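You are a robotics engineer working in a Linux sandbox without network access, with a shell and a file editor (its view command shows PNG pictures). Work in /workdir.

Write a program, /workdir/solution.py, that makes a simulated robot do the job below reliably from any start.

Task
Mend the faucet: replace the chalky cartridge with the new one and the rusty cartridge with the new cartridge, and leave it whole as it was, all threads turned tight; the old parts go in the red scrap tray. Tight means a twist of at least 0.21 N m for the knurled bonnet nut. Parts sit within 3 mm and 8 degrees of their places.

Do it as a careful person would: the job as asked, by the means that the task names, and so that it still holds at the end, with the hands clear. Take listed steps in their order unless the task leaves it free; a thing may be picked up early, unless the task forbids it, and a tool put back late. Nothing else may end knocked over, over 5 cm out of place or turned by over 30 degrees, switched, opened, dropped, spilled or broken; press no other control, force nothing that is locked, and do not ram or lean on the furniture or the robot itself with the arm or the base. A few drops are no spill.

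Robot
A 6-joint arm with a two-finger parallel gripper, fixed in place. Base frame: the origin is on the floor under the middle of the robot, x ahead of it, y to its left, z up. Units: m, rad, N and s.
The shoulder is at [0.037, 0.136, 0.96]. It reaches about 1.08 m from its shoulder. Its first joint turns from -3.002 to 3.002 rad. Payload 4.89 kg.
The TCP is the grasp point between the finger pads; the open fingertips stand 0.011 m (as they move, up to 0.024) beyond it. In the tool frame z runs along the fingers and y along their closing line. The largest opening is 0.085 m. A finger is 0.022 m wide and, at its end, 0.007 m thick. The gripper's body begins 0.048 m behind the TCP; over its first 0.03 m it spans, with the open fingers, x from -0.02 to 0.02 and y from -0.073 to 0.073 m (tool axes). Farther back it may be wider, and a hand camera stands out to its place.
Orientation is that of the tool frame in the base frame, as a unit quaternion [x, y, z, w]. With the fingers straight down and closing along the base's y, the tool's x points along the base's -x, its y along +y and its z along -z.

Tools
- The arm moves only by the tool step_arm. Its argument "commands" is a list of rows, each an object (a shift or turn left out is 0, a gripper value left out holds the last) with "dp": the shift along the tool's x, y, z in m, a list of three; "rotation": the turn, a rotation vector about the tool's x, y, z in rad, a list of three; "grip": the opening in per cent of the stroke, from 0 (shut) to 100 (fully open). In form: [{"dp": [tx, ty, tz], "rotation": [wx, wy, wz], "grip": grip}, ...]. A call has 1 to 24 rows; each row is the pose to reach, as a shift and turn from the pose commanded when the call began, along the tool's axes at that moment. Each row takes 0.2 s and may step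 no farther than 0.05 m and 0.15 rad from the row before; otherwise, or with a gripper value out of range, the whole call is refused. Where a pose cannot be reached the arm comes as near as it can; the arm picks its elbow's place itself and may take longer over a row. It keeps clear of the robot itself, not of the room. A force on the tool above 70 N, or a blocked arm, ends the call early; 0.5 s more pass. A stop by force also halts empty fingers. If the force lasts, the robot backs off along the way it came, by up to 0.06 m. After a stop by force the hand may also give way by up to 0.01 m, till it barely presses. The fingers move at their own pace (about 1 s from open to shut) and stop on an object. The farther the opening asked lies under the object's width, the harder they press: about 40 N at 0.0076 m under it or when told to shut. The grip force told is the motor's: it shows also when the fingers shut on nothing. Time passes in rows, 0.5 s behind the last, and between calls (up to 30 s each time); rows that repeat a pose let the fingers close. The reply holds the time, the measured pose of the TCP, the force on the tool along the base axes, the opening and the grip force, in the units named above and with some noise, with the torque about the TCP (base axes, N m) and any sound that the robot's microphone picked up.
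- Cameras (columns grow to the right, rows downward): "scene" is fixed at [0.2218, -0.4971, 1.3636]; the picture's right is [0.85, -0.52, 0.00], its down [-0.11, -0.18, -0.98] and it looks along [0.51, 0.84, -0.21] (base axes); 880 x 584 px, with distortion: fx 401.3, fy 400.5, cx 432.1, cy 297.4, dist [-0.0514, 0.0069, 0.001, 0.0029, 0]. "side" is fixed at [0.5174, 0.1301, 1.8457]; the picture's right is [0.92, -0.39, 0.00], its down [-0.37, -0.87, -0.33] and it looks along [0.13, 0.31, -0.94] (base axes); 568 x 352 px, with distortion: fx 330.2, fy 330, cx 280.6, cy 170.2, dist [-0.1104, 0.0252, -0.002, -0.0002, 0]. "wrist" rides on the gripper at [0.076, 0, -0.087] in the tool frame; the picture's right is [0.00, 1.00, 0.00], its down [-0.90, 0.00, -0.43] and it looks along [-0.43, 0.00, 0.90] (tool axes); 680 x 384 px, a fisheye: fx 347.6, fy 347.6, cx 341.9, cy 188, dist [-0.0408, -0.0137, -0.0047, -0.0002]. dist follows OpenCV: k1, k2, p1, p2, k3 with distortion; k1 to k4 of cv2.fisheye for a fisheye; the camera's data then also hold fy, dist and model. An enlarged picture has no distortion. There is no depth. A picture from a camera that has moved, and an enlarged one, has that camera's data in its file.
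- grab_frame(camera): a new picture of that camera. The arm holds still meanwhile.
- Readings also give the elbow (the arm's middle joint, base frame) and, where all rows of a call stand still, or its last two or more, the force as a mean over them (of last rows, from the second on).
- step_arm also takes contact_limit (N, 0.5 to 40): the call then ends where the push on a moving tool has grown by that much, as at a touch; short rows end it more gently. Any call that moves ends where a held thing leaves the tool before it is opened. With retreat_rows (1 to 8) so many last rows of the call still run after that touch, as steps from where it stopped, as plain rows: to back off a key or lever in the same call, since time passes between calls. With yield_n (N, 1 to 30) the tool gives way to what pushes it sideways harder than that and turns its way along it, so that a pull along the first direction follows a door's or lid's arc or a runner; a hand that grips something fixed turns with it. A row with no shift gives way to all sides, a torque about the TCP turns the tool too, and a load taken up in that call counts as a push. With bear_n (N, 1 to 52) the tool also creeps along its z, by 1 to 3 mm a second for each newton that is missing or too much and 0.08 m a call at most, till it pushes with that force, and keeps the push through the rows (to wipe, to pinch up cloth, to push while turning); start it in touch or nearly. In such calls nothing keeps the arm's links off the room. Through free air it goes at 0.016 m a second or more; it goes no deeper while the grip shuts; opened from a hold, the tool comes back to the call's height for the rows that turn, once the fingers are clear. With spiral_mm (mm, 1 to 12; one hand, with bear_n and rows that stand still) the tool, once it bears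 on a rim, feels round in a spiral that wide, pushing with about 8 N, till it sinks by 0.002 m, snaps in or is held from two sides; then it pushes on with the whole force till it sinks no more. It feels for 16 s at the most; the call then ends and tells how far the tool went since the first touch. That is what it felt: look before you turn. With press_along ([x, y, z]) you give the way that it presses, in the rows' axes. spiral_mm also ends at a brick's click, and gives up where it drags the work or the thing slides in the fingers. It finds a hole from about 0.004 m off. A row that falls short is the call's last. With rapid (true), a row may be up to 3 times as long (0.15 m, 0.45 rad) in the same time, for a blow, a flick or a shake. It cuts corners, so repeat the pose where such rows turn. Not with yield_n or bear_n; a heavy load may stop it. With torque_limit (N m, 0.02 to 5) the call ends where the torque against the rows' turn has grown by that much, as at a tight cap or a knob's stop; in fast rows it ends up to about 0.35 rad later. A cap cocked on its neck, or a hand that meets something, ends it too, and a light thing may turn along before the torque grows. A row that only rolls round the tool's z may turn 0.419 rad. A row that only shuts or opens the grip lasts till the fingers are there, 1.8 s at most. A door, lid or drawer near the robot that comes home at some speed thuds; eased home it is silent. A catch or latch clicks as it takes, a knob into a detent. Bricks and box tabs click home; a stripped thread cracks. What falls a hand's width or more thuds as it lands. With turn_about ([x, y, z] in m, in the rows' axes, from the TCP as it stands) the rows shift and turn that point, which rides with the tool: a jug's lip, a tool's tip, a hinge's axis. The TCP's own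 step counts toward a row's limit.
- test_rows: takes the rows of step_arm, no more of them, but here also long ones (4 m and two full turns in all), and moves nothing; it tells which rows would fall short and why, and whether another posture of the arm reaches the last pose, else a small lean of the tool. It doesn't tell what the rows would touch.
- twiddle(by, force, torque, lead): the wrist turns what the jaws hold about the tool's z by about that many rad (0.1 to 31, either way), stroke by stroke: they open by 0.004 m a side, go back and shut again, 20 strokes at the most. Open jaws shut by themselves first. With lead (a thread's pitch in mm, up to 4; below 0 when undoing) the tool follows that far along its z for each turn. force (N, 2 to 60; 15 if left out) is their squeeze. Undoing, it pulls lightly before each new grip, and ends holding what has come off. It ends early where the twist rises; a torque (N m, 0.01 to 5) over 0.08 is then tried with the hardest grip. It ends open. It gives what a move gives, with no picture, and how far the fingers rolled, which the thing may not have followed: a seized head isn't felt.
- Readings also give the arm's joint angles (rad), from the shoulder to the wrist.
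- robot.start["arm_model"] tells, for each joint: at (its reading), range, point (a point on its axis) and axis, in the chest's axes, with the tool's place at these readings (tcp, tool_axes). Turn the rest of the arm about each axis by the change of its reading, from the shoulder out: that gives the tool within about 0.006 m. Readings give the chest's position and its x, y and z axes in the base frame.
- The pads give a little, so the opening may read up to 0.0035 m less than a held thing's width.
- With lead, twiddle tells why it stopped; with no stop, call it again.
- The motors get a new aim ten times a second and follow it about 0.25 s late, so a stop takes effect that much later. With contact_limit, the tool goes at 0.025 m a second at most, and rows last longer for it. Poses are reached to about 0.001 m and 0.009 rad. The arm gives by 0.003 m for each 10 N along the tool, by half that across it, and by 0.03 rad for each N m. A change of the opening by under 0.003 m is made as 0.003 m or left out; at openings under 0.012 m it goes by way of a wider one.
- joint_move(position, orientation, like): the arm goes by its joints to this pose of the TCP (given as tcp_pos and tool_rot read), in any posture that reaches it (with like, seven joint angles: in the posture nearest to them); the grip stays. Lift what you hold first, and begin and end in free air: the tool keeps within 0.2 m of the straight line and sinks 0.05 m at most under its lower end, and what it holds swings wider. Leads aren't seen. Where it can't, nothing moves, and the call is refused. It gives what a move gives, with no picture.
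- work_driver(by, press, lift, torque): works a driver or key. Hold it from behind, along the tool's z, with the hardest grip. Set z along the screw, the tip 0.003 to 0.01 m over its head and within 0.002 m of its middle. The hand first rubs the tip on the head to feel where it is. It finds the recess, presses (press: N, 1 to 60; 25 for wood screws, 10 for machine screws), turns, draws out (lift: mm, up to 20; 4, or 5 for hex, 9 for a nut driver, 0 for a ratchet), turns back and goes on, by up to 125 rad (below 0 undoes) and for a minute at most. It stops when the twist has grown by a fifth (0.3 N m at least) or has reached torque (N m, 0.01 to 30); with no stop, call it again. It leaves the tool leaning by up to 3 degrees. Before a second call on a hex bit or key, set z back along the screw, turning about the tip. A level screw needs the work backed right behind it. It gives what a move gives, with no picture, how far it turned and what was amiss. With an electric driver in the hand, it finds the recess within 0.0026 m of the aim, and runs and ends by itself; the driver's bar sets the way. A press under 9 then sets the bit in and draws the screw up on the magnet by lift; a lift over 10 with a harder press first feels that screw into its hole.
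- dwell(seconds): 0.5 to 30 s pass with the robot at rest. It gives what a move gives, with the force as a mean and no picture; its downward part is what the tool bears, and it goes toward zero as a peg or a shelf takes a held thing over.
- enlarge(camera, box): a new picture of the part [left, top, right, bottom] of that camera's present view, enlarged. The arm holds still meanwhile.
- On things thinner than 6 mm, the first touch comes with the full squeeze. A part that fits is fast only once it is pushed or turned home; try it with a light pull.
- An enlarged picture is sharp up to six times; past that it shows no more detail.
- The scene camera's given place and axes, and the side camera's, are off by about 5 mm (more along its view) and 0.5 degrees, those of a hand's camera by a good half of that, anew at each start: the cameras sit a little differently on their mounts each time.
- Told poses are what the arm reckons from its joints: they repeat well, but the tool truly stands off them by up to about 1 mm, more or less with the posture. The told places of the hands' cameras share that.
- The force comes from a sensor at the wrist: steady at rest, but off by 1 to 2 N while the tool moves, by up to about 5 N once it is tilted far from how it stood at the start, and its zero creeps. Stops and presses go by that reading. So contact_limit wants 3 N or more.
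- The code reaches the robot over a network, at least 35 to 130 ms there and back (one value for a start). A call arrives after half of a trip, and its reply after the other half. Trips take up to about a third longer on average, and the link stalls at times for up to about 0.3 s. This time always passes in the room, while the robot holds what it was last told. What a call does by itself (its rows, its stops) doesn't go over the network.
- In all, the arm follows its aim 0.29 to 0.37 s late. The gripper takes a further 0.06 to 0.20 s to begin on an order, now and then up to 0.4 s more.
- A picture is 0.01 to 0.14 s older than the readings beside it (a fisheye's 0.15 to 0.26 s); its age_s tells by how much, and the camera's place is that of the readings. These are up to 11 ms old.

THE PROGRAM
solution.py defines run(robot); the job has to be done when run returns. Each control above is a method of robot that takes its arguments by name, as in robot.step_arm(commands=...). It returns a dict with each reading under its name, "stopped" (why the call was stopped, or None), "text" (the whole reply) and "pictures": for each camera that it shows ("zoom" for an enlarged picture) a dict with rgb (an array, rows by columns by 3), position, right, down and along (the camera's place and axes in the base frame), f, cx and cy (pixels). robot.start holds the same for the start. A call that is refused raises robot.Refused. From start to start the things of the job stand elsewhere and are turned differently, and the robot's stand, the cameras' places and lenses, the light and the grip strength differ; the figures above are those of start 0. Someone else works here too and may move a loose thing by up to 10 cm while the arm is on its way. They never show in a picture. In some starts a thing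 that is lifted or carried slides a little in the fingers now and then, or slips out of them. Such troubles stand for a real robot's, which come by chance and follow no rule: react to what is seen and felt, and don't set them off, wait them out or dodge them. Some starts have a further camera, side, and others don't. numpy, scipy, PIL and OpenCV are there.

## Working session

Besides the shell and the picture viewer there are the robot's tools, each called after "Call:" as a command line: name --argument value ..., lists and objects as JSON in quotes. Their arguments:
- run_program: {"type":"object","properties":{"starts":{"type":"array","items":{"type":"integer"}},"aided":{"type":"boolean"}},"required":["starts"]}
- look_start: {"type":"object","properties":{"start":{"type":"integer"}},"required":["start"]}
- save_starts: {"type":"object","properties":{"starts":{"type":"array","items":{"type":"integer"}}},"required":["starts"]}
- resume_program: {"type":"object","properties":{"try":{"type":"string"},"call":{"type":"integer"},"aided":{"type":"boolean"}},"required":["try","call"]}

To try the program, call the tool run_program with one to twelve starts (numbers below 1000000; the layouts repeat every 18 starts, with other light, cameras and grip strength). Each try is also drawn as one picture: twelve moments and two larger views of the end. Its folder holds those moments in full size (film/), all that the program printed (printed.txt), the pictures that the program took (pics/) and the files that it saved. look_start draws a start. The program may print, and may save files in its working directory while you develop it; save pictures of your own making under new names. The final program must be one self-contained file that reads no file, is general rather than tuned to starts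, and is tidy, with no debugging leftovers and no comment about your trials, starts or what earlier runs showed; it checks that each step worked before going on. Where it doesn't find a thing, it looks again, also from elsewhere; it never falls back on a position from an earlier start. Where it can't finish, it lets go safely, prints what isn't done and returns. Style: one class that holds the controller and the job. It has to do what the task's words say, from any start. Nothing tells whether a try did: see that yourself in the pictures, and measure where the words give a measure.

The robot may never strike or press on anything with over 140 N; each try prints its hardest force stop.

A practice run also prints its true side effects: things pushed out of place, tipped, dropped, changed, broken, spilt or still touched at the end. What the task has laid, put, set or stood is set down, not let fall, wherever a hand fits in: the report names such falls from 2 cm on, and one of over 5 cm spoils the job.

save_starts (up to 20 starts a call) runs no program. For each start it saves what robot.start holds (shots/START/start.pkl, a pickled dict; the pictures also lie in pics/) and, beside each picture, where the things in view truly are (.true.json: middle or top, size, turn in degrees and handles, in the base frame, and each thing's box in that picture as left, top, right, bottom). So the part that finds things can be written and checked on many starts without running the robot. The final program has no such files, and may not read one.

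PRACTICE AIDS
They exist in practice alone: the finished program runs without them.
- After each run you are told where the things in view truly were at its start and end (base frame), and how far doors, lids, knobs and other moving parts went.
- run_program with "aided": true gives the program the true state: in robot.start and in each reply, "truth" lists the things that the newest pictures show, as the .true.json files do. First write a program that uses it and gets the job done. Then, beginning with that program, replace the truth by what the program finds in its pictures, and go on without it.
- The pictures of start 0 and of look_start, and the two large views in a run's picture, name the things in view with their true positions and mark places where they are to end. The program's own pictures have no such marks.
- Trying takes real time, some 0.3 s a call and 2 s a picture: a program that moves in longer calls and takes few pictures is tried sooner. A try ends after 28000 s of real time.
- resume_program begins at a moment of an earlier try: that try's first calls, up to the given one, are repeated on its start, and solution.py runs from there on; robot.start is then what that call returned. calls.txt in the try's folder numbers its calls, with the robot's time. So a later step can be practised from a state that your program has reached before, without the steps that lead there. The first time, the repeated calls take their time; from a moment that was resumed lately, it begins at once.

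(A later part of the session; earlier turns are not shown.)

```bash
cd /workdir; sed -n 420,800p dev/main.py
```

```text
            self.move(self.within_reach(place + rise * (UP if held else -tool[:, 2]), tool[:, 2]), tool)

    def check_held(self):
        """Keep the held part's place up to date, and notice when it has left the fingers."""
        part = self.held
        if part is None:
            return
        part.foot, part.axis = self.tcp + self.tool @ part.hold[0], self.tool @ part.hold[1]
        if self.width > 0.005:
            return
        self.held = None
        part.lost = self.span(part.foot - part.valve.foot) > 0.09
        if part.lost:
            self.lay(part, self.middle(part), self.resting_axis(part, part.axis), TABLE)
        else:
            self.lay(part, part.valve.foot, UP, NUT_LOOSE if part is part.valve.nut else 0.0)
        raise RuntimeError(f"the {part.name} slipped out")

    def measure_hold(self):
        """See how the part lies in the fingers now: it may have slid down, and also have tipped."""
        part = self.held
        view = self.shoot(self.middle(part), 0.6 * part.height + 0.015)
        closing = self.tool[:, 1]
        pivot = self.tcp + 0.015 * self.tool[:, 2]
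        slid = [self.fit(part, [view], part.foot - slide * UP, part.axis, shift=np.array([UP, closing]))
                for slide in (0.0, 0.005, 0.01)]
        tipped = [self.fit(part, [view], pivot + turn @ (part.foot - pivot) - slide * UP, turn @ part.axis,
                           tilt=closing[None])
                  for turn in self.spin(np.outer([0.0, -0.25, 0.25], closing)) for slide in (0.0, 0.006)]
        for fit in tipped:
            fit.quality -= 0.1
        best = max(slid + tipped, key=lambda fit: fit.quality)
        if best.quality > 0.35:
            part.hold = (best.foot - self.tcp) @ self.tool * [1, 0, 1], best.axis @ self.tool
            self.check_held()

    def align(self, foot, axis, tool):
        """The hand's pose, nearest to this tool, that gives the held part this foot and axis."""
        hold_foot, hold_axis = self.held.hold
        tool = self.swing(tool @ hold_axis, axis) @ tool
        return foot - tool @ hold_foot, tool

    def set_on(self, valve, height, entry, force, tool=None):
        """Lower the held part onto the valve; it first meets the valve with its foot at entry."""
        part = self.held
        if tool is None:
            tool = self.plan_placing((valve.foot + height * UP)[None], UP, wary=False)[2]
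        above = valve.foot + (entry + 0.015) * UP
        self.travel(*self.align(above, UP, tool))
        self.measure_hold()
        self.move(*self.align(above, UP, tool))
        place, tool = self.align(valve.foot + height * UP, UP, tool)
        self.settle(place + (entry - height + 0.004) * UP, tool)
        free = self.force[2]
        self.push(place - 0.003 * UP, tool, step=0.0015, contact_limit=4)
        self.check_held()
        if self.tcp[2] > place[2] + 0.009:
            self.send([self.aim] * 3, bear_n=10, spiral_mm=4, press_along=(-UP @ self.aim[1]).tolist())
            self.aim, self.rests = (self.tcp, self.tool), 0
        self.press(free, force)
        self.press(free, 1.0)
        self.check_held()
        if self.tcp[2] > place[2] + 0.007:
            self.push(place + (entry - height + 0.015) * UP, tool, step=0.003)
            raise RuntimeError(f"the {part.name} does not go on")
        part.foot, part.axis = valve.foot + height * UP, UP
        self.release()

    def park(self, axis=None, levels=(TABLE, DECK)):
        """Set the held part down on a free spot, by default as it lay; what could roll is kept off the deck."""
        part = self.held
        if axis is None:
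            axis = self.resting_axis(part, part.axis)
        feet = self.free_spots(part, axis, levels if abs(axis[2]) > 0.7 else [TABLE])
        foot, axis, tool = self.plan_placing(feet, axis, handy=True)
        self.travel(*self.align(foot + 0.04 * UP, axis, tool))
        self.set_down(foot, axis, tool)

    def set_down(self, foot, axis, tool):
        """Lower the held part till it stands; it touches early if it has slid in the fingers."""
        part = self.held
        place, tool = self.align(foot, axis, tool)
        free = self.force[2]
        touched = self.push(place + 0.004 * UP, tool, step=0.002, contact_limit=4)
        touched = touched or self.push(place - 0.012 * UP, tool, step=0.0007, contact_limit=3.5)
        self.check_held()
        if not touched or self.tcp[2] > place[2] + 0.02:
            raise RuntimeError(f"no ground under the {part.name} where it was expected")
        self.press(free, 1.0)
        part.foot, part.axis = np.append(part.foot[:2], foot[2]), axis
        self.release()

    def put_in_tray(self):
        part = self.held
        axis = self.resting_axis(part, part.axis)
        for _ in range(3):
            foot, end_axis, tool = self.plan_placing(self.tray_spots(part, axis), axis, wary=False)
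            self.travel(*self.align(foot + 0.04 * UP, end_axis, tool))
            if self.red_share(self.shoot(), foot + end_axis * part.height / 2, 0.015, 0.028) > 0.6:
                return self.set_down(foot, end_axis, tool)
            self.find_tray()
        raise RuntimeError("the scrap tray is not where it was seen")

    def find_tray(self):
        """Map how much free red floor there is round each cell."""
        middle, along, back = self.frame()
        for right, behind in ((0.2, -0.03), (0.3, -0.1), (0.25, 0.15), (0.5, -0.05), (-0.15, 0.0), (0.0, 0.25)):
            view = self.overview(middle + right * along + behind * back)
            red = self.to_grid(view, self.tone(view, "red") > TRAY_RED, self.seat + TRAY_FLOOR)
            self.tray = CELL * ndimage.distance_transform_edt(ndimage.binary_closing(red, iterations=2))
            if self.tray.max() > 0.03:
                return
        raise RuntimeError("no scrap tray in view")

    def in_tray(self, part):
        """Whether something is at a part's place, with the tray's red all round it."""
        view = self.overview(self.middle(part))
        point = self.middle(part)
        return self.red_share(view, point, 0.0, 0.035) > 0.35 and self.red_share(view, point, 0.0, 0.012) < 0.8

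    def red_share(self, view, point, inner, outer):
        """How much of a ring round a point, at the level of the tray's floor, is red where it is seen."""
        level = self.seat + TRAY_FLOOR
        distance = self.span(self.grid - point)
        ring = (distance >= inner) & (distance < outer) & self.to_grid(view, np.ones(view.rgb.shape[:2]), level)
        return (ring & self.to_grid(view, self.tone(view, "red") > TRAY_RED, level)).sum() / max(ring.sum(), 1)

    def drop_off(self):
        """Park a part that is still in the hand."""
        self.check_held()
        if self.held is not None:
            self.lift()
            self.map_table()
            self.park()

    def let_go(self, rise):
        """Open the hand and draw it up; what it still holds is first lowered till it touches."""
        if self.held is not None:
            self.push(self.aim[0] - 0.3 * UP, self.aim[1], step=0.003, contact_limit=4)
            self.held.lost = True
        self.release(rise)

    # ------------------------------------------------------------------ planning

    def plan_grasp(self, part, fitting=False):
        """The best clear grasp; for fitting, if there is one, a useful one: to fit the part or turn it up."""
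        ground = part.foot[2] + self.lowest(part, part.axis) - 0.001
        relief = np.maximum(self.relief(part), ground * (self.span(self.grid - self.middle(part)) < 0.05))
        zones, clutter = self.zones(relief), self.relief(part, wary=True)
        best = Record(cost=np.inf)
        options = [(price + extra, places, tools, width, width + play)
                   for price, places, tools, width in self.grasp_options(part)
                   for extra, play in ((0.0, PLAY), (0.45, LEAST_PLAY))]
        for price, places, tools, width, opening in sorted(options, key=lambda option: option[0]):
            if price > best.cost:
                break
            y, z = tools[..., 1], tools[..., 2]
            leans = np.arccos(np.minimum(-z[:, 2], 1))
            useful = leans < part.lean if self.upright(part) else self.turns_with(part, places, tools)
            rolls = self.roll(places, tools), self.roll(places, self.spin(-part.twist * UP) @ tools)
            costs = price + 0.5 * np.abs(y[:, 2]) + 0.015 * (rolls[0] ** 2 + rolls[1] ** 2)
            if fitting and not self.upright(part):
                costs += np.where(useful, 0.5 * np.abs(0.75 - leans), 1.5 + leans)
            else:
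                costs += leans + 1.0 * (fitting & ~useful)
            for tried in part.tried:
                alike = (np.abs(y @ tried.tool[:, 1]) > 0.9) & (z @ tried.tool[:, 2] > 0.95)
                costs += (0.4 + 0.4 * alike + 0.4 * (opening >= tried.opening)) * (abs(tried.width - width) < 0.002)
            costs += 0.3 * (self.gap(self.hand_points(places, tools, opening), clutter) < 0)
            costs[~(self.reaches(places - HOVER * z, tools) & self.reaches(places + 0.015 * UP, tools))] = np.inf
            for back in (0.0, 0.03, HOVER):
                costs += self.crowding(places - back * z, tools, opening, zones, feeling=not back)
            k = costs.argmin()
            if costs[k] < best.cost:
                best = Record(place=places[k], tool=tools[k], width=width, opening=opening,
                              useful=useful[k], cost=costs[k])
        if best.cost == np.inf:
            raise RuntimeError(f"no way to grasp the {part.name}")
        return best

    def grasp_options(self, part):
        """Families of grasps, each with a price, places, tools and the width.

        They go across a part or, if it lies, also from end to end: straight, or a long one along the deck's walls.
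        """
        lying = abs(part.axis[2]) < 0.7
        along = np.arctan2(*self.frame()[1][1::-1])
        first = np.arctan2(*part.axis[1::-1]) if lying else along
        leans, headings = np.meshgrid([1e-4, 0.13, 0.26, 0.39, 0.5, 0.65, 0.8, 1.0], np.arange(24) * np.pi / 12)
        ways = np.sin(leans.reshape(-1, 1)) * self.flat(first + headings.ravel()) - np.cos(leans.reshape(-1, 1)) * UP
        tools = self.both_ways(np.cross(ways, part.axis), ways)
        for rank, (tips, width) in enumerate(part.grips if lying else part.grips[:1]):
            for offset in (0.0,) if lying else (0.0, 0.007, -0.007):
                places = self.grasp_place(part, tools, tips, width) + offset * tools[..., 0]
                yield 0.2 * rank + 170 * abs(offset), places, tools, width
        if not lying:
            return
        to_walls = np.clip((along - first + np.pi / 4) % (np.pi / 2) - np.pi / 4, -0.48, 0.48)
        for skew in (0.0, to_walls) if part.height > 2 * part.radius else (0.0,):
            y = self.unit(self.flat(first + skew) + (part.axis[2] - part.lying) * UP)
            tools = self.both_ways(y + 0 * ways, self.square(ways, y))
            low, high = (sign * self.lowest(part, sign * np.array([np.sin(skew), 0, np.cos(skew)])) for sign in (1, -1))
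            centre = self.middle(part) + (low + high - part.height * np.cos(skew)) / 2 * y
            places = centre + (part.bite - 0.003 - self.tip_reach(high - low)) * tools[..., 2]
            slack = min(0.006, 0.008 + part.radius - 0.034 * abs(skew))
            for offset in (0.0, slack, -slack):
                yield 0.4 + abs(skew) + 50 * abs(offset), places + offset * tools[..., 0], tools, high - low

    def both_ways(self, closing, z):
        """The tools with these closing lines and these z, either way round."""
        y, z = self.unit(np.vstack([closing, -closing])), np.vstack([z, z])
        return np.stack([np.cross(y, z), y, z], -1)

    def plain_grasp(self, part):
        """The grasp from straight above, for a part on a valve."""
        tool = self.facing(self.bearing(part.foot))
        tips, width = part.grips[0]
        return Record(place=self.grasp_place(part, tool, tips, width), tool=tool, width=width, opening=width + PLAY)

    def grasp_place(self, part, tool, tips, width):
        """Where the TCP is for a grip across a part."""
        z = tool[..., 2]
        along = np.abs(z @ part.axis)[..., None]
        height = tips + part.bite * along + 0.011 * np.sqrt(np.maximum(1 - along ** 2, 0))
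        if part.axis[2] < -0.7:
            height = part.height - height
        return part.foot + height * part.axis + (part.bite - self.tip_reach(width)) * z

    def next_axis(self, part, tool):
        """The axis of a part a quarter turn nearer to upright, when it is turned about the closing line."""
        if part.axis[2] > -0.7:
            return UP + 0 * tool[..., 2]
        return self.unit(tool[..., 2] * [-1, -1, 0])

    def turns_with(self, part, places, tools):
        """Whether the hand stays clear of level ground when it has given a part that quarter turn."""
        axes = self.next_axis(part, tools)
        turns = self.swing(part.axis, axes)
        places = (turns @ (places - part.foot)[..., None])[..., 0] + part.foot * [1, 1, 0]
        tools = turns @ tools
        lowest = self.hand_points(places, tools, 2 * part.radius + PLAY)[..., 2].min(1)
        return (lowest > self.lowest(part, axes[0]) + 0.0015) & (tools[:, 2, 2] < -0.45)

    def handy_at(self, part, foot, axis):
        """Whether a part put there could be taken up usefully again."""
        try:
            return self.plan_grasp(Record(**{**vars(part), "foot": foot, "axis": axis}), fitting=True).useful
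        except RuntimeError:
            return False

    def plan_placing(self, feet, axis, wary=True, handy=False):
        """The earliest of these feet, with a heading, at which the hand is clear: foot, axis and tool."""
        part = self.held
        tool = self.align(np.zeros(3), axis, self.aim[1])[1]
        tool = self.swing(self.square(tool[:, 2], axis), self.square(-UP, axis)) @ tool
        zones = self.zones(self.relief(part, wary))
        choices = []
        for turn in self.spin(np.arange(-12, 12)[:, None] * np.pi / 12 * UP) if len(feet) else ():
            turned_feet = feet + (axis - turn @ axis) * part.height / 2
            places, tools = turned_feet - turn @ tool @ part.hold[0], np.tile(turn @ tool, (len(feet), 1, 1))
            costs = 0.1 * np.abs(self.roll(places, tools) - self.roll(*self.aim)) + 0.004 * np.arange(len(feet))
            costs[~self.reaches(places + 0.04 * UP, tools)] = np.inf
            costs += self.crowding(places, tools, self.width + PLAY, zones)
            if costs.min() < np.inf:
                choices.append((costs.min(), (turned_feet[costs.argmin()], turn @ axis, tools[0])))
        choices = [choice for _, choice in sorted(choices, key=lambda entry: entry[0])]
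        if not choices:
            raise RuntimeError(f"no room to put the {part.name}")
        return next((choice for choice in choices if handy and self.handy_at(part, *choice[:2])), choices[0])

    def crowding(self, places, tools, width, zones, feeling=True):
        """The price of each pose, which grows as the hand nears things; it comes very near only feeling its way."""
        points = self.undercut(self.hand_points(places, tools, width))
        prices = 0.3, 0.5 if feeling else np.inf, 0.5, np.inf
        return sum(np.where(self.gap(points, zone) < 0.001, price, 0.0) for zone, price in zip(zones, prices))

    def undercut(self, points):
        """The deck overhangs its base, so low points at its rim count as lying that much farther out."""
        middle, *axes = self.frame()
        local = (points - middle) @ np.transpose(axes)
        beyond = np.abs(local) - DECK_HALF_SIZE
        low = (points[..., 2] < self.seat + UNDERSIDE - 0.005) & (beyond.max(-1) < 0.015)
        return points + OVERHANG * low[..., None] * (beyond > -0.015) * np.sign(local) @ axes

    @staticmethod
    def zones(relief):
        """The relief with ever less room round its things."""
        return ndimage.maximum_filter(relief, 11), relief, *(ndimage.minimum_filter(relief, size) for size in (3, 5))

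    def free_spots(self, part, axis, levels):
        """Feet for a part on bare ground at these levels; near, roomy and far from the front edge come first."""
        middle, _, back = self.frame()
        relief = self.relief(part, wary=True)
        grounds = (np.abs(relief - self.seat - level) < 0.001 for level in levels)
        room = CELL * sum(map(ndimage.distance_transform_edt, grounds))
        need = part.radius + 0.004 if abs(axis[2]) > 0.7 else part.height / 2 + 0.012
        costs = (self.span(self.grid - part.foot) - 2.0 * np.minimum(room, need + 0.03)
                 - np.minimum((self.grid - middle) @ back, 0.12) - 3.0 * (relief - self.seat))
        return self.rank_spots(part, axis, relief, np.where(room >= need, costs, np.inf))

    def tray_spots(self, part, axis):
        """Feet for a part on the floor of the tray, the roomiest first."""
        costs = 0.3 * self.span(self.grid - self.shoulder) - np.minimum(self.tray, 0.046)
        ground = np.full(costs.shape, self.seat + TRAY_FLOOR)
        return self.rank_spots(part, axis, ground, np.where(self.tray > 0.75 * self.tray.max(), costs, np.inf))

    def rank_spots(self, part, axis, ground, costs):
        """Some hundred feet for a part on this ground, the cheapest first."""
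        costs = np.where(self.span(self.grid - self.shoulder) < 0.92, costs, np.inf)
        stride = 4 if np.isfinite(costs).sum() > 2400 else 2
        points, costs = np.dstack([self.grid[..., :2], ground])[::stride, ::stride], costs[::stride, ::stride]
        points = points[costs < np.inf][np.argsort(costs[costs < np.inf])][:900:3]
        return points - axis * [1, 1, 0] * part.height / 2 - self.lowest(part, axis) * UP

    def relief(self, without=None, wary=False):
        """The height of everything known over the grid, a little widened; when wary, all but bare table is clutter."""
        middle, along, back = self.frame()
        heights = np.where(~self.bare() if wary else False, TABLE + CLUTTER_HEIGHT - 0.002, TABLE)
        heights = np.where(self.over_deck(self.grid), DECK, heights)
        spout = middle + SPOUT_SETBACK * back
        for rose in [spout] + [valve.foot for valve in self.valves]:
            heights[self.span(self.grid - rose) < ROSE_RADIUS] = 0.002
        heights[self.under(spout, -SPOUT_LENGTH * back, SPOUT_RADIUS)] = SPOUT
        heights += self.seat
        for part in self.parts:
            if not (part.lost or part is without or part is self.held):
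                under = self.under(part.foot, part.height * part.axis, part.radius)
                heights[under] = np.maximum(heights[under], self.top(part))
        return ndimage.maximum_filter(heights, 5)

    def under(self, start, line, radius):
        """The cells that lie under a rod."""
        offsets = self.grid[..., :2] - start[:2]
        share = np.clip(offsets @ line[:2] / (line[:2] @ line[:2] + 1e-9), 0, 1)
        return self.span(offsets - share[..., None] * line[:2]) < radius

    def gap(self, points, relief):
        """How far the lowest of each set of points stands over the relief."""
        return (points[..., 2] - relief[self.cells(points)]).min(-1)

    def cells(self, points):
        indices = np.rint((points - self.grid[0, 0]) / CELL).astype(int).clip(0, len(self.grid) - 1)
        return indices[..., 0], indices[..., 1]

    def hand_points(self, places, tools, width):
        """Points that outline the fingers, the gripper, the camera and the wrist at each pose."""
        inner, tip = min(width, WIDE) / 2, self.tip_reach(width - PLAY)
        boxes = [(-0.011, 0.011, inner, inner + 0.008, -0.01, tip),
                 (-0.008, 0.008, inner, inner + 0.014, -0.02, tip - 0.008),
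                 (-0.02, 0.02, inner, inner + 0.031, -0.05, -0.02),
                 (-0.02, 0.02, 0.0, 0.07, -0.1, -0.05),
                 (-0.038, 0.038, 0.0, 0.038, -0.2, -0.1),
                 (-0.055, -0.03, 0.0, 0.02, -0.12, -0.082),
                 (0.062, 0.098, 0.0, 0.016, -0.116, -0.082)]
        hull = []
        for box in boxes:
            ticks = [np.linspace(low, high, int((high - low) / 0.02) + 2) for low, high in zip(box[::2], box[1::2])]
            points = np.stack(np.meshgrid(*ticks), -1).reshape(-1, 3)
            hull += [points, points * [1, -1, 1]]
        hand = places[:, None] + np.vstack(hull) @ np.swapaxes(tools, 1, 2)
        joints = np.stack(self.posture(places, tools[..., 2]).joints, 1)
        ball = np.array([[0, 0, -6.5], [5, 0, -4], [-5, 0, -4], [0, 5, -4], [0, -5, -4]]) / 100
        return np.hstack([hand, (joints[:, :, None] + ball).reshape(len(places), -1, 3)])

    def load(self):
        """Points that outline the held part, in the tool's axes."""
        part = self.held
        foot, axis = part.hold
        ring = self.spin(np.outer(np.arange(8) * np.pi / 4, axis)) @ self.square(np.ones(3), axis) * part.radius
        return np.vstack([foot + height * axis + share * ring
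                          for height in np.linspace(0, part.height, 4) for share in (0.3, 1.0)])

    # ------------------------------------------------------------------ the arm

    def read(self, reply):
        self.tcp = np.array(reply["tcp_pos"])
        self.tool = Rotation.from_quat(reply["tool_rot"]).as_matrix()
        self.force, self.torque = np.array(reply["wrist_force"]), np.array(reply["torque"])
        self.width, self.squeezing = reply["gripper_width"], reply["grasp_force"] > 1.0

    def send(self, poses, **options):
```

```bash
cd /workdir; sed -n 800,1180p dev/main.py
```

```text
    def send(self, poses, **options):
        """Run the poses as rows; tell why the arm stopped early, if it did."""
        for first in range(0, len(poses), 24):
            start, axes = self.aim
            batch = poses[first:first + 24]
            rows = [{"dp": ((place - start) @ axes).tolist(),
                     "rotation": Rotation.from_matrix(axes.T @ tool).as_rotvec().tolist()} for place, tool in batch]
            reply = self.robot.step_arm(commands=rows, **options)
            self.read(reply)
            self.aim = batch[-1]
            if reply["stopped"] or "out of reach" in reply["text"]:
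                self.aim, self.rests = (self.tcp, self.tool), 0
                if not reply["stopped"]:
                    raise RuntimeError("a pose is out of reach")
                return reply["stopped"]
        return None

    def push(self, place, tool, step=0.02, turn=0.135, **options):
        """A straight move that may meet something; tell why it stopped early, if it did."""
        return self.send(self.glide(self.aim, (place, tool), step, turn), **options)

    def move(self, place, tool, turn=0.135, shift=True):
        self.follow(self.glide(self.aim, (place, tool), 0.035, turn), shift)

    def follow(self, poses, shift=True):
        """Run poses through free air, and learn from the end where the arm is really aimed."""
        stopped = self.send(poses + poses[-1:] * 2)
        self.check_held()
        if stopped:
            raise RuntimeError(f"the arm was stopped ({stopped})")
        if shift:
            self.rests += 1
            share = 1 / min(self.rests, 4)
            place, tool = self.aim
            error = Rotation.from_matrix(self.tool @ tool.T).as_rotvec()
            self.aim = place + share * (self.tcp - place), self.spin(share * error) @ tool

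    def settle(self, place, tool):
        for _ in range(3):
            if np.linalg.norm(self.tcp - place) < 0.0006:
                return
            self.move(place, tool)

    def travel(self, place, tool):
        """Go over everything in the way. A load stays low, and goes round the back of the spout."""
        middle, along, back = self.frame()
        stops = [self.aim, (place, tool)]
        if self.held is not None and (self.aim[0] - middle) @ along * ((place - middle) @ along) < -0.004:
            halfway, leaning = (poses[25] for poses in self.arc(*stops))
            behind = np.append((middle + 0.12 * back)[:2], halfway[2])
            stops.insert(1, (self.within_reach(behind, leaning[:, 2]), leaning))
        places, tools = map(np.vstack, zip(*map(self.arc, stops, stops[1:])))
        points = self.hand_points(places, tools, self.width)
        if self.held is None:
            floor = np.full(len(places), places[:, 2].max())
        else:
            floor = places[:, 2]
            points = np.hstack([points, places[:, None] + self.load() @ np.swapaxes(tools, 1, 2)])
        needed = places[:, 2] - self.gap(points, self.relief(wary=self.span(place - self.aim[0]) > 0.03)) + 0.014
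        distances = self.span(places[:, None] - places)
        heights = np.maximum(floor, (needed - np.maximum(distances - 0.02, 0)).max(1))
        if self.held is None:
            heights[:] = heights.max()
        path = self.within_reach(np.column_stack([places[:, :2], heights]), tools[..., 2], 0.003)
        step = 0.035 if self.held is None else 0.02
        self.follow(self.glide(self.aim, (path[0], tools[0]), step, 0.135) + self.pace(path, tools, step, 0.135)
                    + self.glide((path[-1], tools[-1]), (place, tool), step, 0.135))

    def press(self, free, force, tolerance=1.0):
        """Creep up or down until the hand pushes down with this force; free is the reading in the air."""
        for _ in range(6):
            missing = force - (self.force[2] - free)
            if abs(missing) < tolerance:
                return
            self.push(self.aim[0] - np.clip(missing / STIFFNESS, -0.004, 0.002) * UP, self.aim[1], step=0.001)

    def grip(self, width):
        width = min(width, WIDE)
        for _ in range(3):
            self.read(self.robot.step_arm(commands=[{"grip": 100 * width / WIDE}] * 2))
            if self.width > width - 0.004:
                return
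        raise RuntimeError("the fingers do not open")

    def glide(self, start, end, step, turn):
        return self.pace(*self.arc(start, end), step, turn)

    def arc(self, start, end):
        """Fifty poses from start to end, curving round the robot and rolling the way that the wrist can."""
        shares = np.linspace(0, 1, 50)
        sweep = self.bearing(end[0]) - self.bearing(start[0])
        ends = np.array([[start[0] - self.shoulder, start[1][:, 2]], [end[0] - self.shoulder, end[1][:, 2]]])
        ends[1] = ends[1] @ self.spin(sweep * UP)
        unswept = ends[0] + shares[:, None, None] * (ends[1] - ends[0])
        offsets, z = np.moveaxis(unswept @ self.spin(-sweep * shares[:, None] * UP), 1, 0)
        places, z = self.shoulder + offsets, self.unit(z)
        places[:-1] = self.within_reach(places, z, 0.003)[:-1]
        zero = self.posture(places, z).zero
        roll = np.interp(shares, (0, 1), (self.roll(*start), self.roll(*end)))[:, None]
        x = zero * np.cos(roll) + np.cross(z, zero) * np.sin(roll)
        return places, np.stack([x, np.cross(z, x), z], -1)

    @staticmethod
    def pace(places, tools, step, turn):
        """Rows along a path, none of which shifts or turns by more than given."""
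        turns = Rotation.from_matrix(tools)
        rows = np.maximum(np.linalg.norm(np.diff(places, axis=0), axis=1) / step,
                          (turns[:-1].inv() * turns[1:]).magnitude() / turn)
        rows = np.append(0, np.cumsum(rows + 1e-6))
        marks = np.linspace(0, rows[-1], int(rows[-1]) + 2)[1:]
        return list(zip(interp1d(rows, places, axis=0)(marks), Slerp(rows, turns)(marks).as_matrix()))

    def posture(self, place, z):
        """The wrist's joints, the arm's stretch and the tool's x at zero roll, for a place and a z."""
        wrist = place - 0.242 * z
        across = self.flat(self.bearing(wrist) + np.arccos(0.134 / np.maximum(self.span(wrist - self.shoulder), 0.14)))
        zero = self.unit(np.cross(across, z))
        bend = wrist + 0.1 * zero
        forearm = bend - 0.134 * across
        return Record(zero=zero, joints=(wrist, bend, forearm), skew=np.abs((across * z).sum(-1)),
                      stretch=np.linalg.norm(forearm - self.shoulder, axis=-1))

    def roll(self, place, tool):
        zero, x = self.posture(place, tool[..., 2]).zero, tool[..., 0]
        return np.arctan2((np.cross(zero, x) * tool[..., 2]).sum(-1), (zero * x).sum(-1))

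    def reaches(self, place, tool):
        posture = self.posture(place, tool[..., 2])
        return (posture.stretch < REACH) & (posture.skew < 0.88) & (np.abs(self.roll(place, tool)) < STROKE)

    def within_reach(self, place, z, allowance=0.0):
        for _ in range(4):
            excess = np.maximum(self.posture(place, z).stretch - REACH - allowance, 0)
            place = place - excess[..., None] * self.flat(self.bearing(place))
        return place

    @staticmethod
    def tip_reach(width):
        return 0.024 - 0.013 * (max(width, 0.0) / WIDE) ** 2.7

    # ------------------------------------------------------------------ finding things

    def find_handles(self):
        """Look round from on high for the faucet's two handles, and measure them."""
        hot = self.make_part(HANDLE, "hot handle", "red", 0.12)
        cold = self.make_part(HANDLE, "cold handle", "blue", 0.12)
        start = self.lens.tcp
        self.move(self.within_reach(np.append(self.aim[0][:2], start[2]), self.aim[1][:, 2]), self.aim[1])
        for swing in (0.0, -0.5, 0.5, -1.0, 1.0):
            heading = np.clip(self.bearing(start) + swing, -1.9, 1.9)
            self.move(0.65 * self.flat(heading) + (start[2] + 0.08) * UP, self.facing(heading, -0.25))
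            if self.spot_hot_handle(hot) and self.spot_cold_handle(hot, cold):
                self.calibrate(hot, cold)
                return hot, cold
        raise RuntimeError("no faucet in view")

    def spot_hot_handle(self, hot):
        """Look for a red-capped handle, at any height, from where the hand is."""
        view = self.shoot()
        self.balance(view.rgb.reshape(-1, 3))
        eye = self.camera(view)[0]
        levels = eye[2] - 0.3 * 1.12 ** np.arange(7)
        spots = [self.meet(eye, ray, eye[2] - 0.4) for ray in self.blobs(hot, view) if ray[2] < -0.65]
        return any(self.adopt(hot, self.recognise(hot, spot, levels, [UP])) for spot in spots[:4])

    def spot_cold_handle(self, hot, cold):
        """Make sure of the hot handle from above, and look for its fellow, which a finger may hide."""
        for turn in (0.0, -0.7, 0.7):
            tool = self.facing(self.bearing(hot.foot) + turn, -0.25)
            self.move(self.within_reach(np.append(hot.foot[:2], self.top(hot) + 0.2), tool[:, 2]), tool)
            view = self.shoot()
            levels = hot.foot[2] + np.array([-0.05, 0, 0.05])
            if not self.adopt(hot, self.recognise(hot, self.middle(hot), levels, [UP])):
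                return False
            spots = [self.meet(self.camera(view)[0], ray, self.top(hot)) for ray in self.blobs(cold, view)]
            if any(self.adopt(cold, self.recognise(cold, spot, [hot.foot[2]], [UP]))
                   for spot in spots if abs(self.span(spot - hot.foot) - VALVE_SPACING) < 0.03):
                return True
        return False

    def calibrate(self, hot, cold):
        """Measure the handles from all round, and with that how the camera sits on the hand."""
        self.grip(WIDE)
        self.mount = np.zeros(6)
        poses = {cold.name: [(0.0, 0.0, 0.11), (-2.2, 0.0, 0.08)],
                 hot.name: [(-2.3, 0.0, 0.08), (-0.8, 0.0, 0.17), (0.8, 0.0, 0.08), (2.3, 0.0, 0.08),
                            (0.0, -0.4, 0.1), (0.0, 0.4, 0.1)]}
        views = {}
        for handle in (cold, hot):
            views[handle.name] = []
            for turn, lean, distance in poses[handle.name]:
                tool = self.facing(self.bearing(handle.foot) + turn, lean)
                place = handle.foot + handle.height * UP - distance * tool[:, 2]
                self.move(self.within_reach(place, tool[:, 2]), tool)
                views[handle.name].append(self.shoot(handle.foot + 0.05 * UP, 0.045))
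                if len(views[handle.name]) == 1:
                    handle.foot = self.fit(handle, views[handle.name], handle.foot, UP, reach=0.012).foot
        for handle in (hot, cold):
            fit = self.fit(handle, views[handle.name], handle.foot, UP, reach=0.012, calibrate=handle is hot)
            if not self.adopt(handle, [fit]):
                raise RuntimeError(f"the {handle.name} is not where it was seen")
        if abs(self.span(hot.foot - cold.foot) - VALVE_SPACING) > 0.003:
            raise RuntimeError("the handles do not belong together")

    def locate(self, part, fitting=False):
        """Find a part, last from just before its grasp unless it is hidden from there, and tell that grasp."""
        sightings, hidden = 0, False
        for attempt in range(6):
            if part.lost:
                expected = self.middle(part)
                self.search(part)
                hidden = attempt > 0 and np.linalg.norm(self.middle(part) - expected) < 0.004
            part.lost = True
            grasp = self.plan_grasp(part, fitting)
            part.lost = False
            there = np.linalg.norm(grasp.place - HOVER * grasp.tool[:, 2] - self.tcp) < 0.012
            if hidden or sightings > 1 or sightings and there and np.trace(grasp.tool.T @ self.tool) > 2.9:
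                return grasp
            self.hover(part, grasp)
            part.lost = not self.track(part)
            sightings = 0 if part.lost else sightings + 1
        raise RuntimeError(f"cannot make out the {part.name}")

    def hover(self, part, grasp):
        """Go to just before a grasp, with the fingers out of the camera's way if there is room."""
        place = grasp.place - HOVER * grasp.tool[:, 2]
        roomy = self.crowding(place[None], grasp.tool[None], WIDE, self.zones(self.relief(part)))[0] == 0
        self.grip(WIDE if roomy else grasp.opening)
        self.travel(place, grasp.tool)

    def track(self, part):
        """Correct a part's pose from a near view, if it can on the same ground; tell whether it is there."""
        views = [self.shoot(self.middle(part), 0.5 * part.height + 0.02)]
        tilt = FIXED if abs(part.axis[2]) > 0.999 else SPACE
        doubts = [(part.foot, part.axis, tilt, 0.2), (part.foot + 0.01 * UP, part.axis, SPACE, 0.25)]
        if not any(self.rides(part, valve) for valve in self.valves):
            doubts.append((part.foot + 2 * part.waist * part.axis, -part.axis, tilt, 0.2))
        fits = [self.fit(part, views, part.foot, part.axis, PLANE, UP[None], reach=0.006)]
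        for foot, axis, tilt, doubt in doubts:
            fits.append(self.fit(part, views, foot, axis, tilt=tilt, reach=0.006))
            fits[-1].merit *= 1 - doubt
        return self.adopt(part, fits)

    def adopt(self, part, fits):
        """Give a part the pose of the best of these fits, if that is good enough and possible."""
        fits = [fit for fit in fits if fit.quality > GOOD_FIT and self.possible(part, fit, 0.01)]
        if not fits:
            return False
        best = max(fits, key=lambda fit: fit.merit)
        part.axis = np.sign(best.axis[2]) * UP if abs(best.axis[2]) > 0.998 else best.axis
        part.foot, part.view, part.lost = best.middle - part.axis * part.height / 2, best.views[0], False
        return True

    def possible(self, part, fit, doubt):
        """Whether a pose is neither under the ground, nor in the air, nor that of the part's twin."""
        if not self.valves:
            return True
        twins = [other for other in self.parts if other.shape is part.shape and not (other is part or other.lost)]
        ground = self.seat + (DECK if self.over_deck(fit.middle) else TABLE)
        on_valve = any(self.span(fit.middle - valve.foot) < 0.03 for valve in self.valves)
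        return (-doubt < fit.foot[2] + self.lowest(part, fit.axis) - ground < doubt + (0.07 if on_valve else 0.025)
                and all(self.span(fit.middle - self.middle(twin)) > 0.016 for twin in twins))

    def sight(self, point, radius, turns=(-1.1, 1.1)):
        """Near views of a point, from these sides."""
        views = []
        relief = self.relief(wary=True)
        for turn in turns:
            tool = self.facing(self.bearing(point) + turn, 0.15)
            places = self.within_reach(point - np.arange(0.09, 0.3, 0.02)[:, None] * tool[:, 2], tool[:, 2])
            tools = self.swing(tool[:, 2], self.unit(self.unit(point - places) + tool[:, 2])) @ tool
            clear = self.gap(self.hand_points(places, tools, WIDE), relief) > 0.015
            near = np.argmax(clear & self.reaches(places, tools))
            self.grip(WIDE)
            self.travel(places[near], tools[near])
            views.append(self.shoot(point, radius))
        return views

    def sight_valve(self, valve, part):
        """Centre a valve on itself or on its cartridge; tell whether that was seen, and at its right height."""
        views = self.sight(valve.foot + 0.7 * part.height * UP, 0.035)
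        fit = self.fit(part, views, valve.foot, UP, shift=PLANE if part is valve else SPACE)
        if fit.quality < 0.4 or abs(fit.foot[2] - self.seat) > 0.004:
            return False
        self.centre(valve, fit)
        valve.sighted = True
        return True

    def centre(self, valve, reference):
        """Put a valve, with all that is on it, on the axis of something just measured."""
        for part in [part for part in self.parts if self.rides(part, valve)]:
            part.foot = np.append(reference.foot[:2], part.foot[2])

    def search(self, part):
        """Look for a part from above, first where it was last, then all over the work place."""
        middle, along, back = self.frame()
        places = [middle + right * along + behind * back
                  for behind in (-0.08, 0.15, -0.25) for right in (-0.25, 0.05, 0.35)]
        places.sort(key=lambda place: self.span(place - self.middle(part)))
        for place in [self.middle(part) - 0.05 * back] + places:
            sightings = [[fit for fit in self.recognise(part, spot, [level], self.resting_axes(part), SPACE)
                          if self.possible(part, fit, 0.03)]
                         for spot, level in self.spots(part, self.overview(place))[:7]]
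            for fits in sorted(filter(None, sightings), key=lambda fits: -fits[0].quality):
                if self.confirm(part, fits):
                    return
        raise RuntimeError(f"cannot find the {part.name}")

    def spots(self, part, view):
        """Places of a part's colour, each with the level of the ground there, the nearest to the part first."""
        eye = self.camera(view)[0]
        spots = []
        for ray in self.blobs(part, view):
            level = self.seat + (DECK if self.over_deck(self.meet(eye, ray, self.seat + 0.01)) else TABLE)
            spot = self.meet(eye, ray, level + 0.02)
            if ray[2] < -0.5 and self.span(spot - self.shoulder) < 1.1:
                spots.append((spot, level))
        return sorted(spots, key=lambda entry: self.span(entry[0] - self.middle(part)))

    def confirm(self, part, finds):
        """Look at a find from near, if it lies then from both ends, and weigh all poses that look like it."""
        best = finds[0]
        across = (np.arctan2(best.axis[1], best.axis[0]) - self.bearing(best.middle)) % np.pi
        turns = np.clip([across - np.pi, across], -2.3, 2.3) if abs(best.axis[2]) < 0.7 else (-1.3, 1.3)
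        views = self.sight(best.middle, 0.5 * part.height + 0.025, turns) + best.views
        sight = self.unit(best.middle - self.camera(best.views[0])[0])
        mirrored = best.axis - 2 * (best.axis @ sight) * sight
        poses = [(find.foot, find.axis) for find in finds] + [
            (best.foot + part.waist * (best.axis - axis), axis) for axis in (-best.axis, mirrored, -mirrored)]
        fits = [self.fit(part, views, foot, axis, tilt=SPACE, reach=0.012) for foot, axis in poses]
        for fit in fits:
            singles = [self.fit(part, [view], fit.foot, fit.axis, reach=0.0012) for view in views]
            fit.quality = np.median([single.quality for single in singles])
            fit.merit = sum(single.merit for single in singles)
        return self.adopt(part, fits)

    def recognise(self, part, spot, levels, axes, tilt=FIXED):
        """Try these resting poses on an enlarged view of a spot; tell the likely fits, the best first."""
        view = self.shoot(spot, 0.06)
        eye = self.camera(view)[0]
        shrink = 5
        mask = np.clip(self.tone(view, part.colour)[::shrink, ::shrink] / part.strength - 0.5, 0, 1)
        rays = self.rays(view, shrink * np.dstack(np.indices(mask.shape)[::-1]).astype(float))
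        sight = self.unit(spot - eye)
        off_sight = np.linalg.norm(self.unit(rays) - sight, axis=-1) * np.linalg.norm(spot - eye)
        guesses = []
        for level in levels:
            for axis in axes:
                height = level - self.lowest(part, axis) + axis[2] * part.height / 2
                anchor = self.meet(eye, rays[len(mask) // 2, mask.shape[1] // 2], height) - axis * part.height / 2
                body = self.trace(part, anchor, axis, eye, rays.reshape(-1, 3))[0].reshape(mask.shape) == PAINT
                rim = ndimage.binary_dilation(body, iterations=4) & ~body
                kernel = body / max(body.sum(), 1) - rim / max(rim.sum(), 1)
                scores = np.where(off_sight < 0.04, cv2.filter2D(mask.astype(float), -1, kernel), -1)
                best = np.unravel_index(scores.argmax(), scores.shape)
                guesses.append((scores[best], self.meet(eye, rays[best], height) - axis * part.height / 2, axis))
        guesses.sort(key=lambda guess: -guess[0])
        guesses = [guess for rank, guess in enumerate(guesses) if rank < 6 or abs(guess[2][2]) == 1]
        fits = [self.fit(part, [view], foot, axis, tilt=tilt, reach=0.008)
                for score, foot, axis in guesses if score > 0.2]
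        return sorted([fit for fit in fits if fit.quality > 0.8 * GOOD_FIT], key=lambda fit: -fit.merit)

    def blobs(self, part, view):
        """Rays to the small patches of a part's colour, the most distinct first."""
        mask = (self.tone(view, part.colour) > part.strength).astype(np.float32)
        scores = cv2.GaussianBlur(mask, (0, 0), 5) - 1.5 * cv2.GaussianBlur(mask, (0, 0), 22)
        rows, columns = np.nonzero((scores == ndimage.maximum_filter(scores, 25)) & (scores > 0.22))
        order = np.argsort(-scores[rows, columns])
        return self.unit(self.rays(view, np.column_stack([columns, rows])[order].astype(float)))

    def overview(self, place):
        """A wide view from high over a place; it also adds to the map of the bare table."""
        tool = self.facing(self.bearing(place), -0.2)
        self.travel(self.within_reach(np.append(place[:2], self.seat + 0.25), tool[:, 2]), tool)
        if self.held is None:
            self.grip(WIDE)
        view = self.shoot()
        light = np.log(cv2.GaussianBlur(view.rgb.astype(np.float32), (0, 0), 1.5) + 25)
        slope = np.hypot(*np.gradient(light, axis=(0, 1))).max(-1)
        plain = (slope < 0.012) & (np.ptp(light - np.log(self.cast), axis=-1) < 0.15)
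        self.smooth |= self.to_grid(view, ndimage.binary_erosion(plain, iterations=2), self.seat + TABLE)
```

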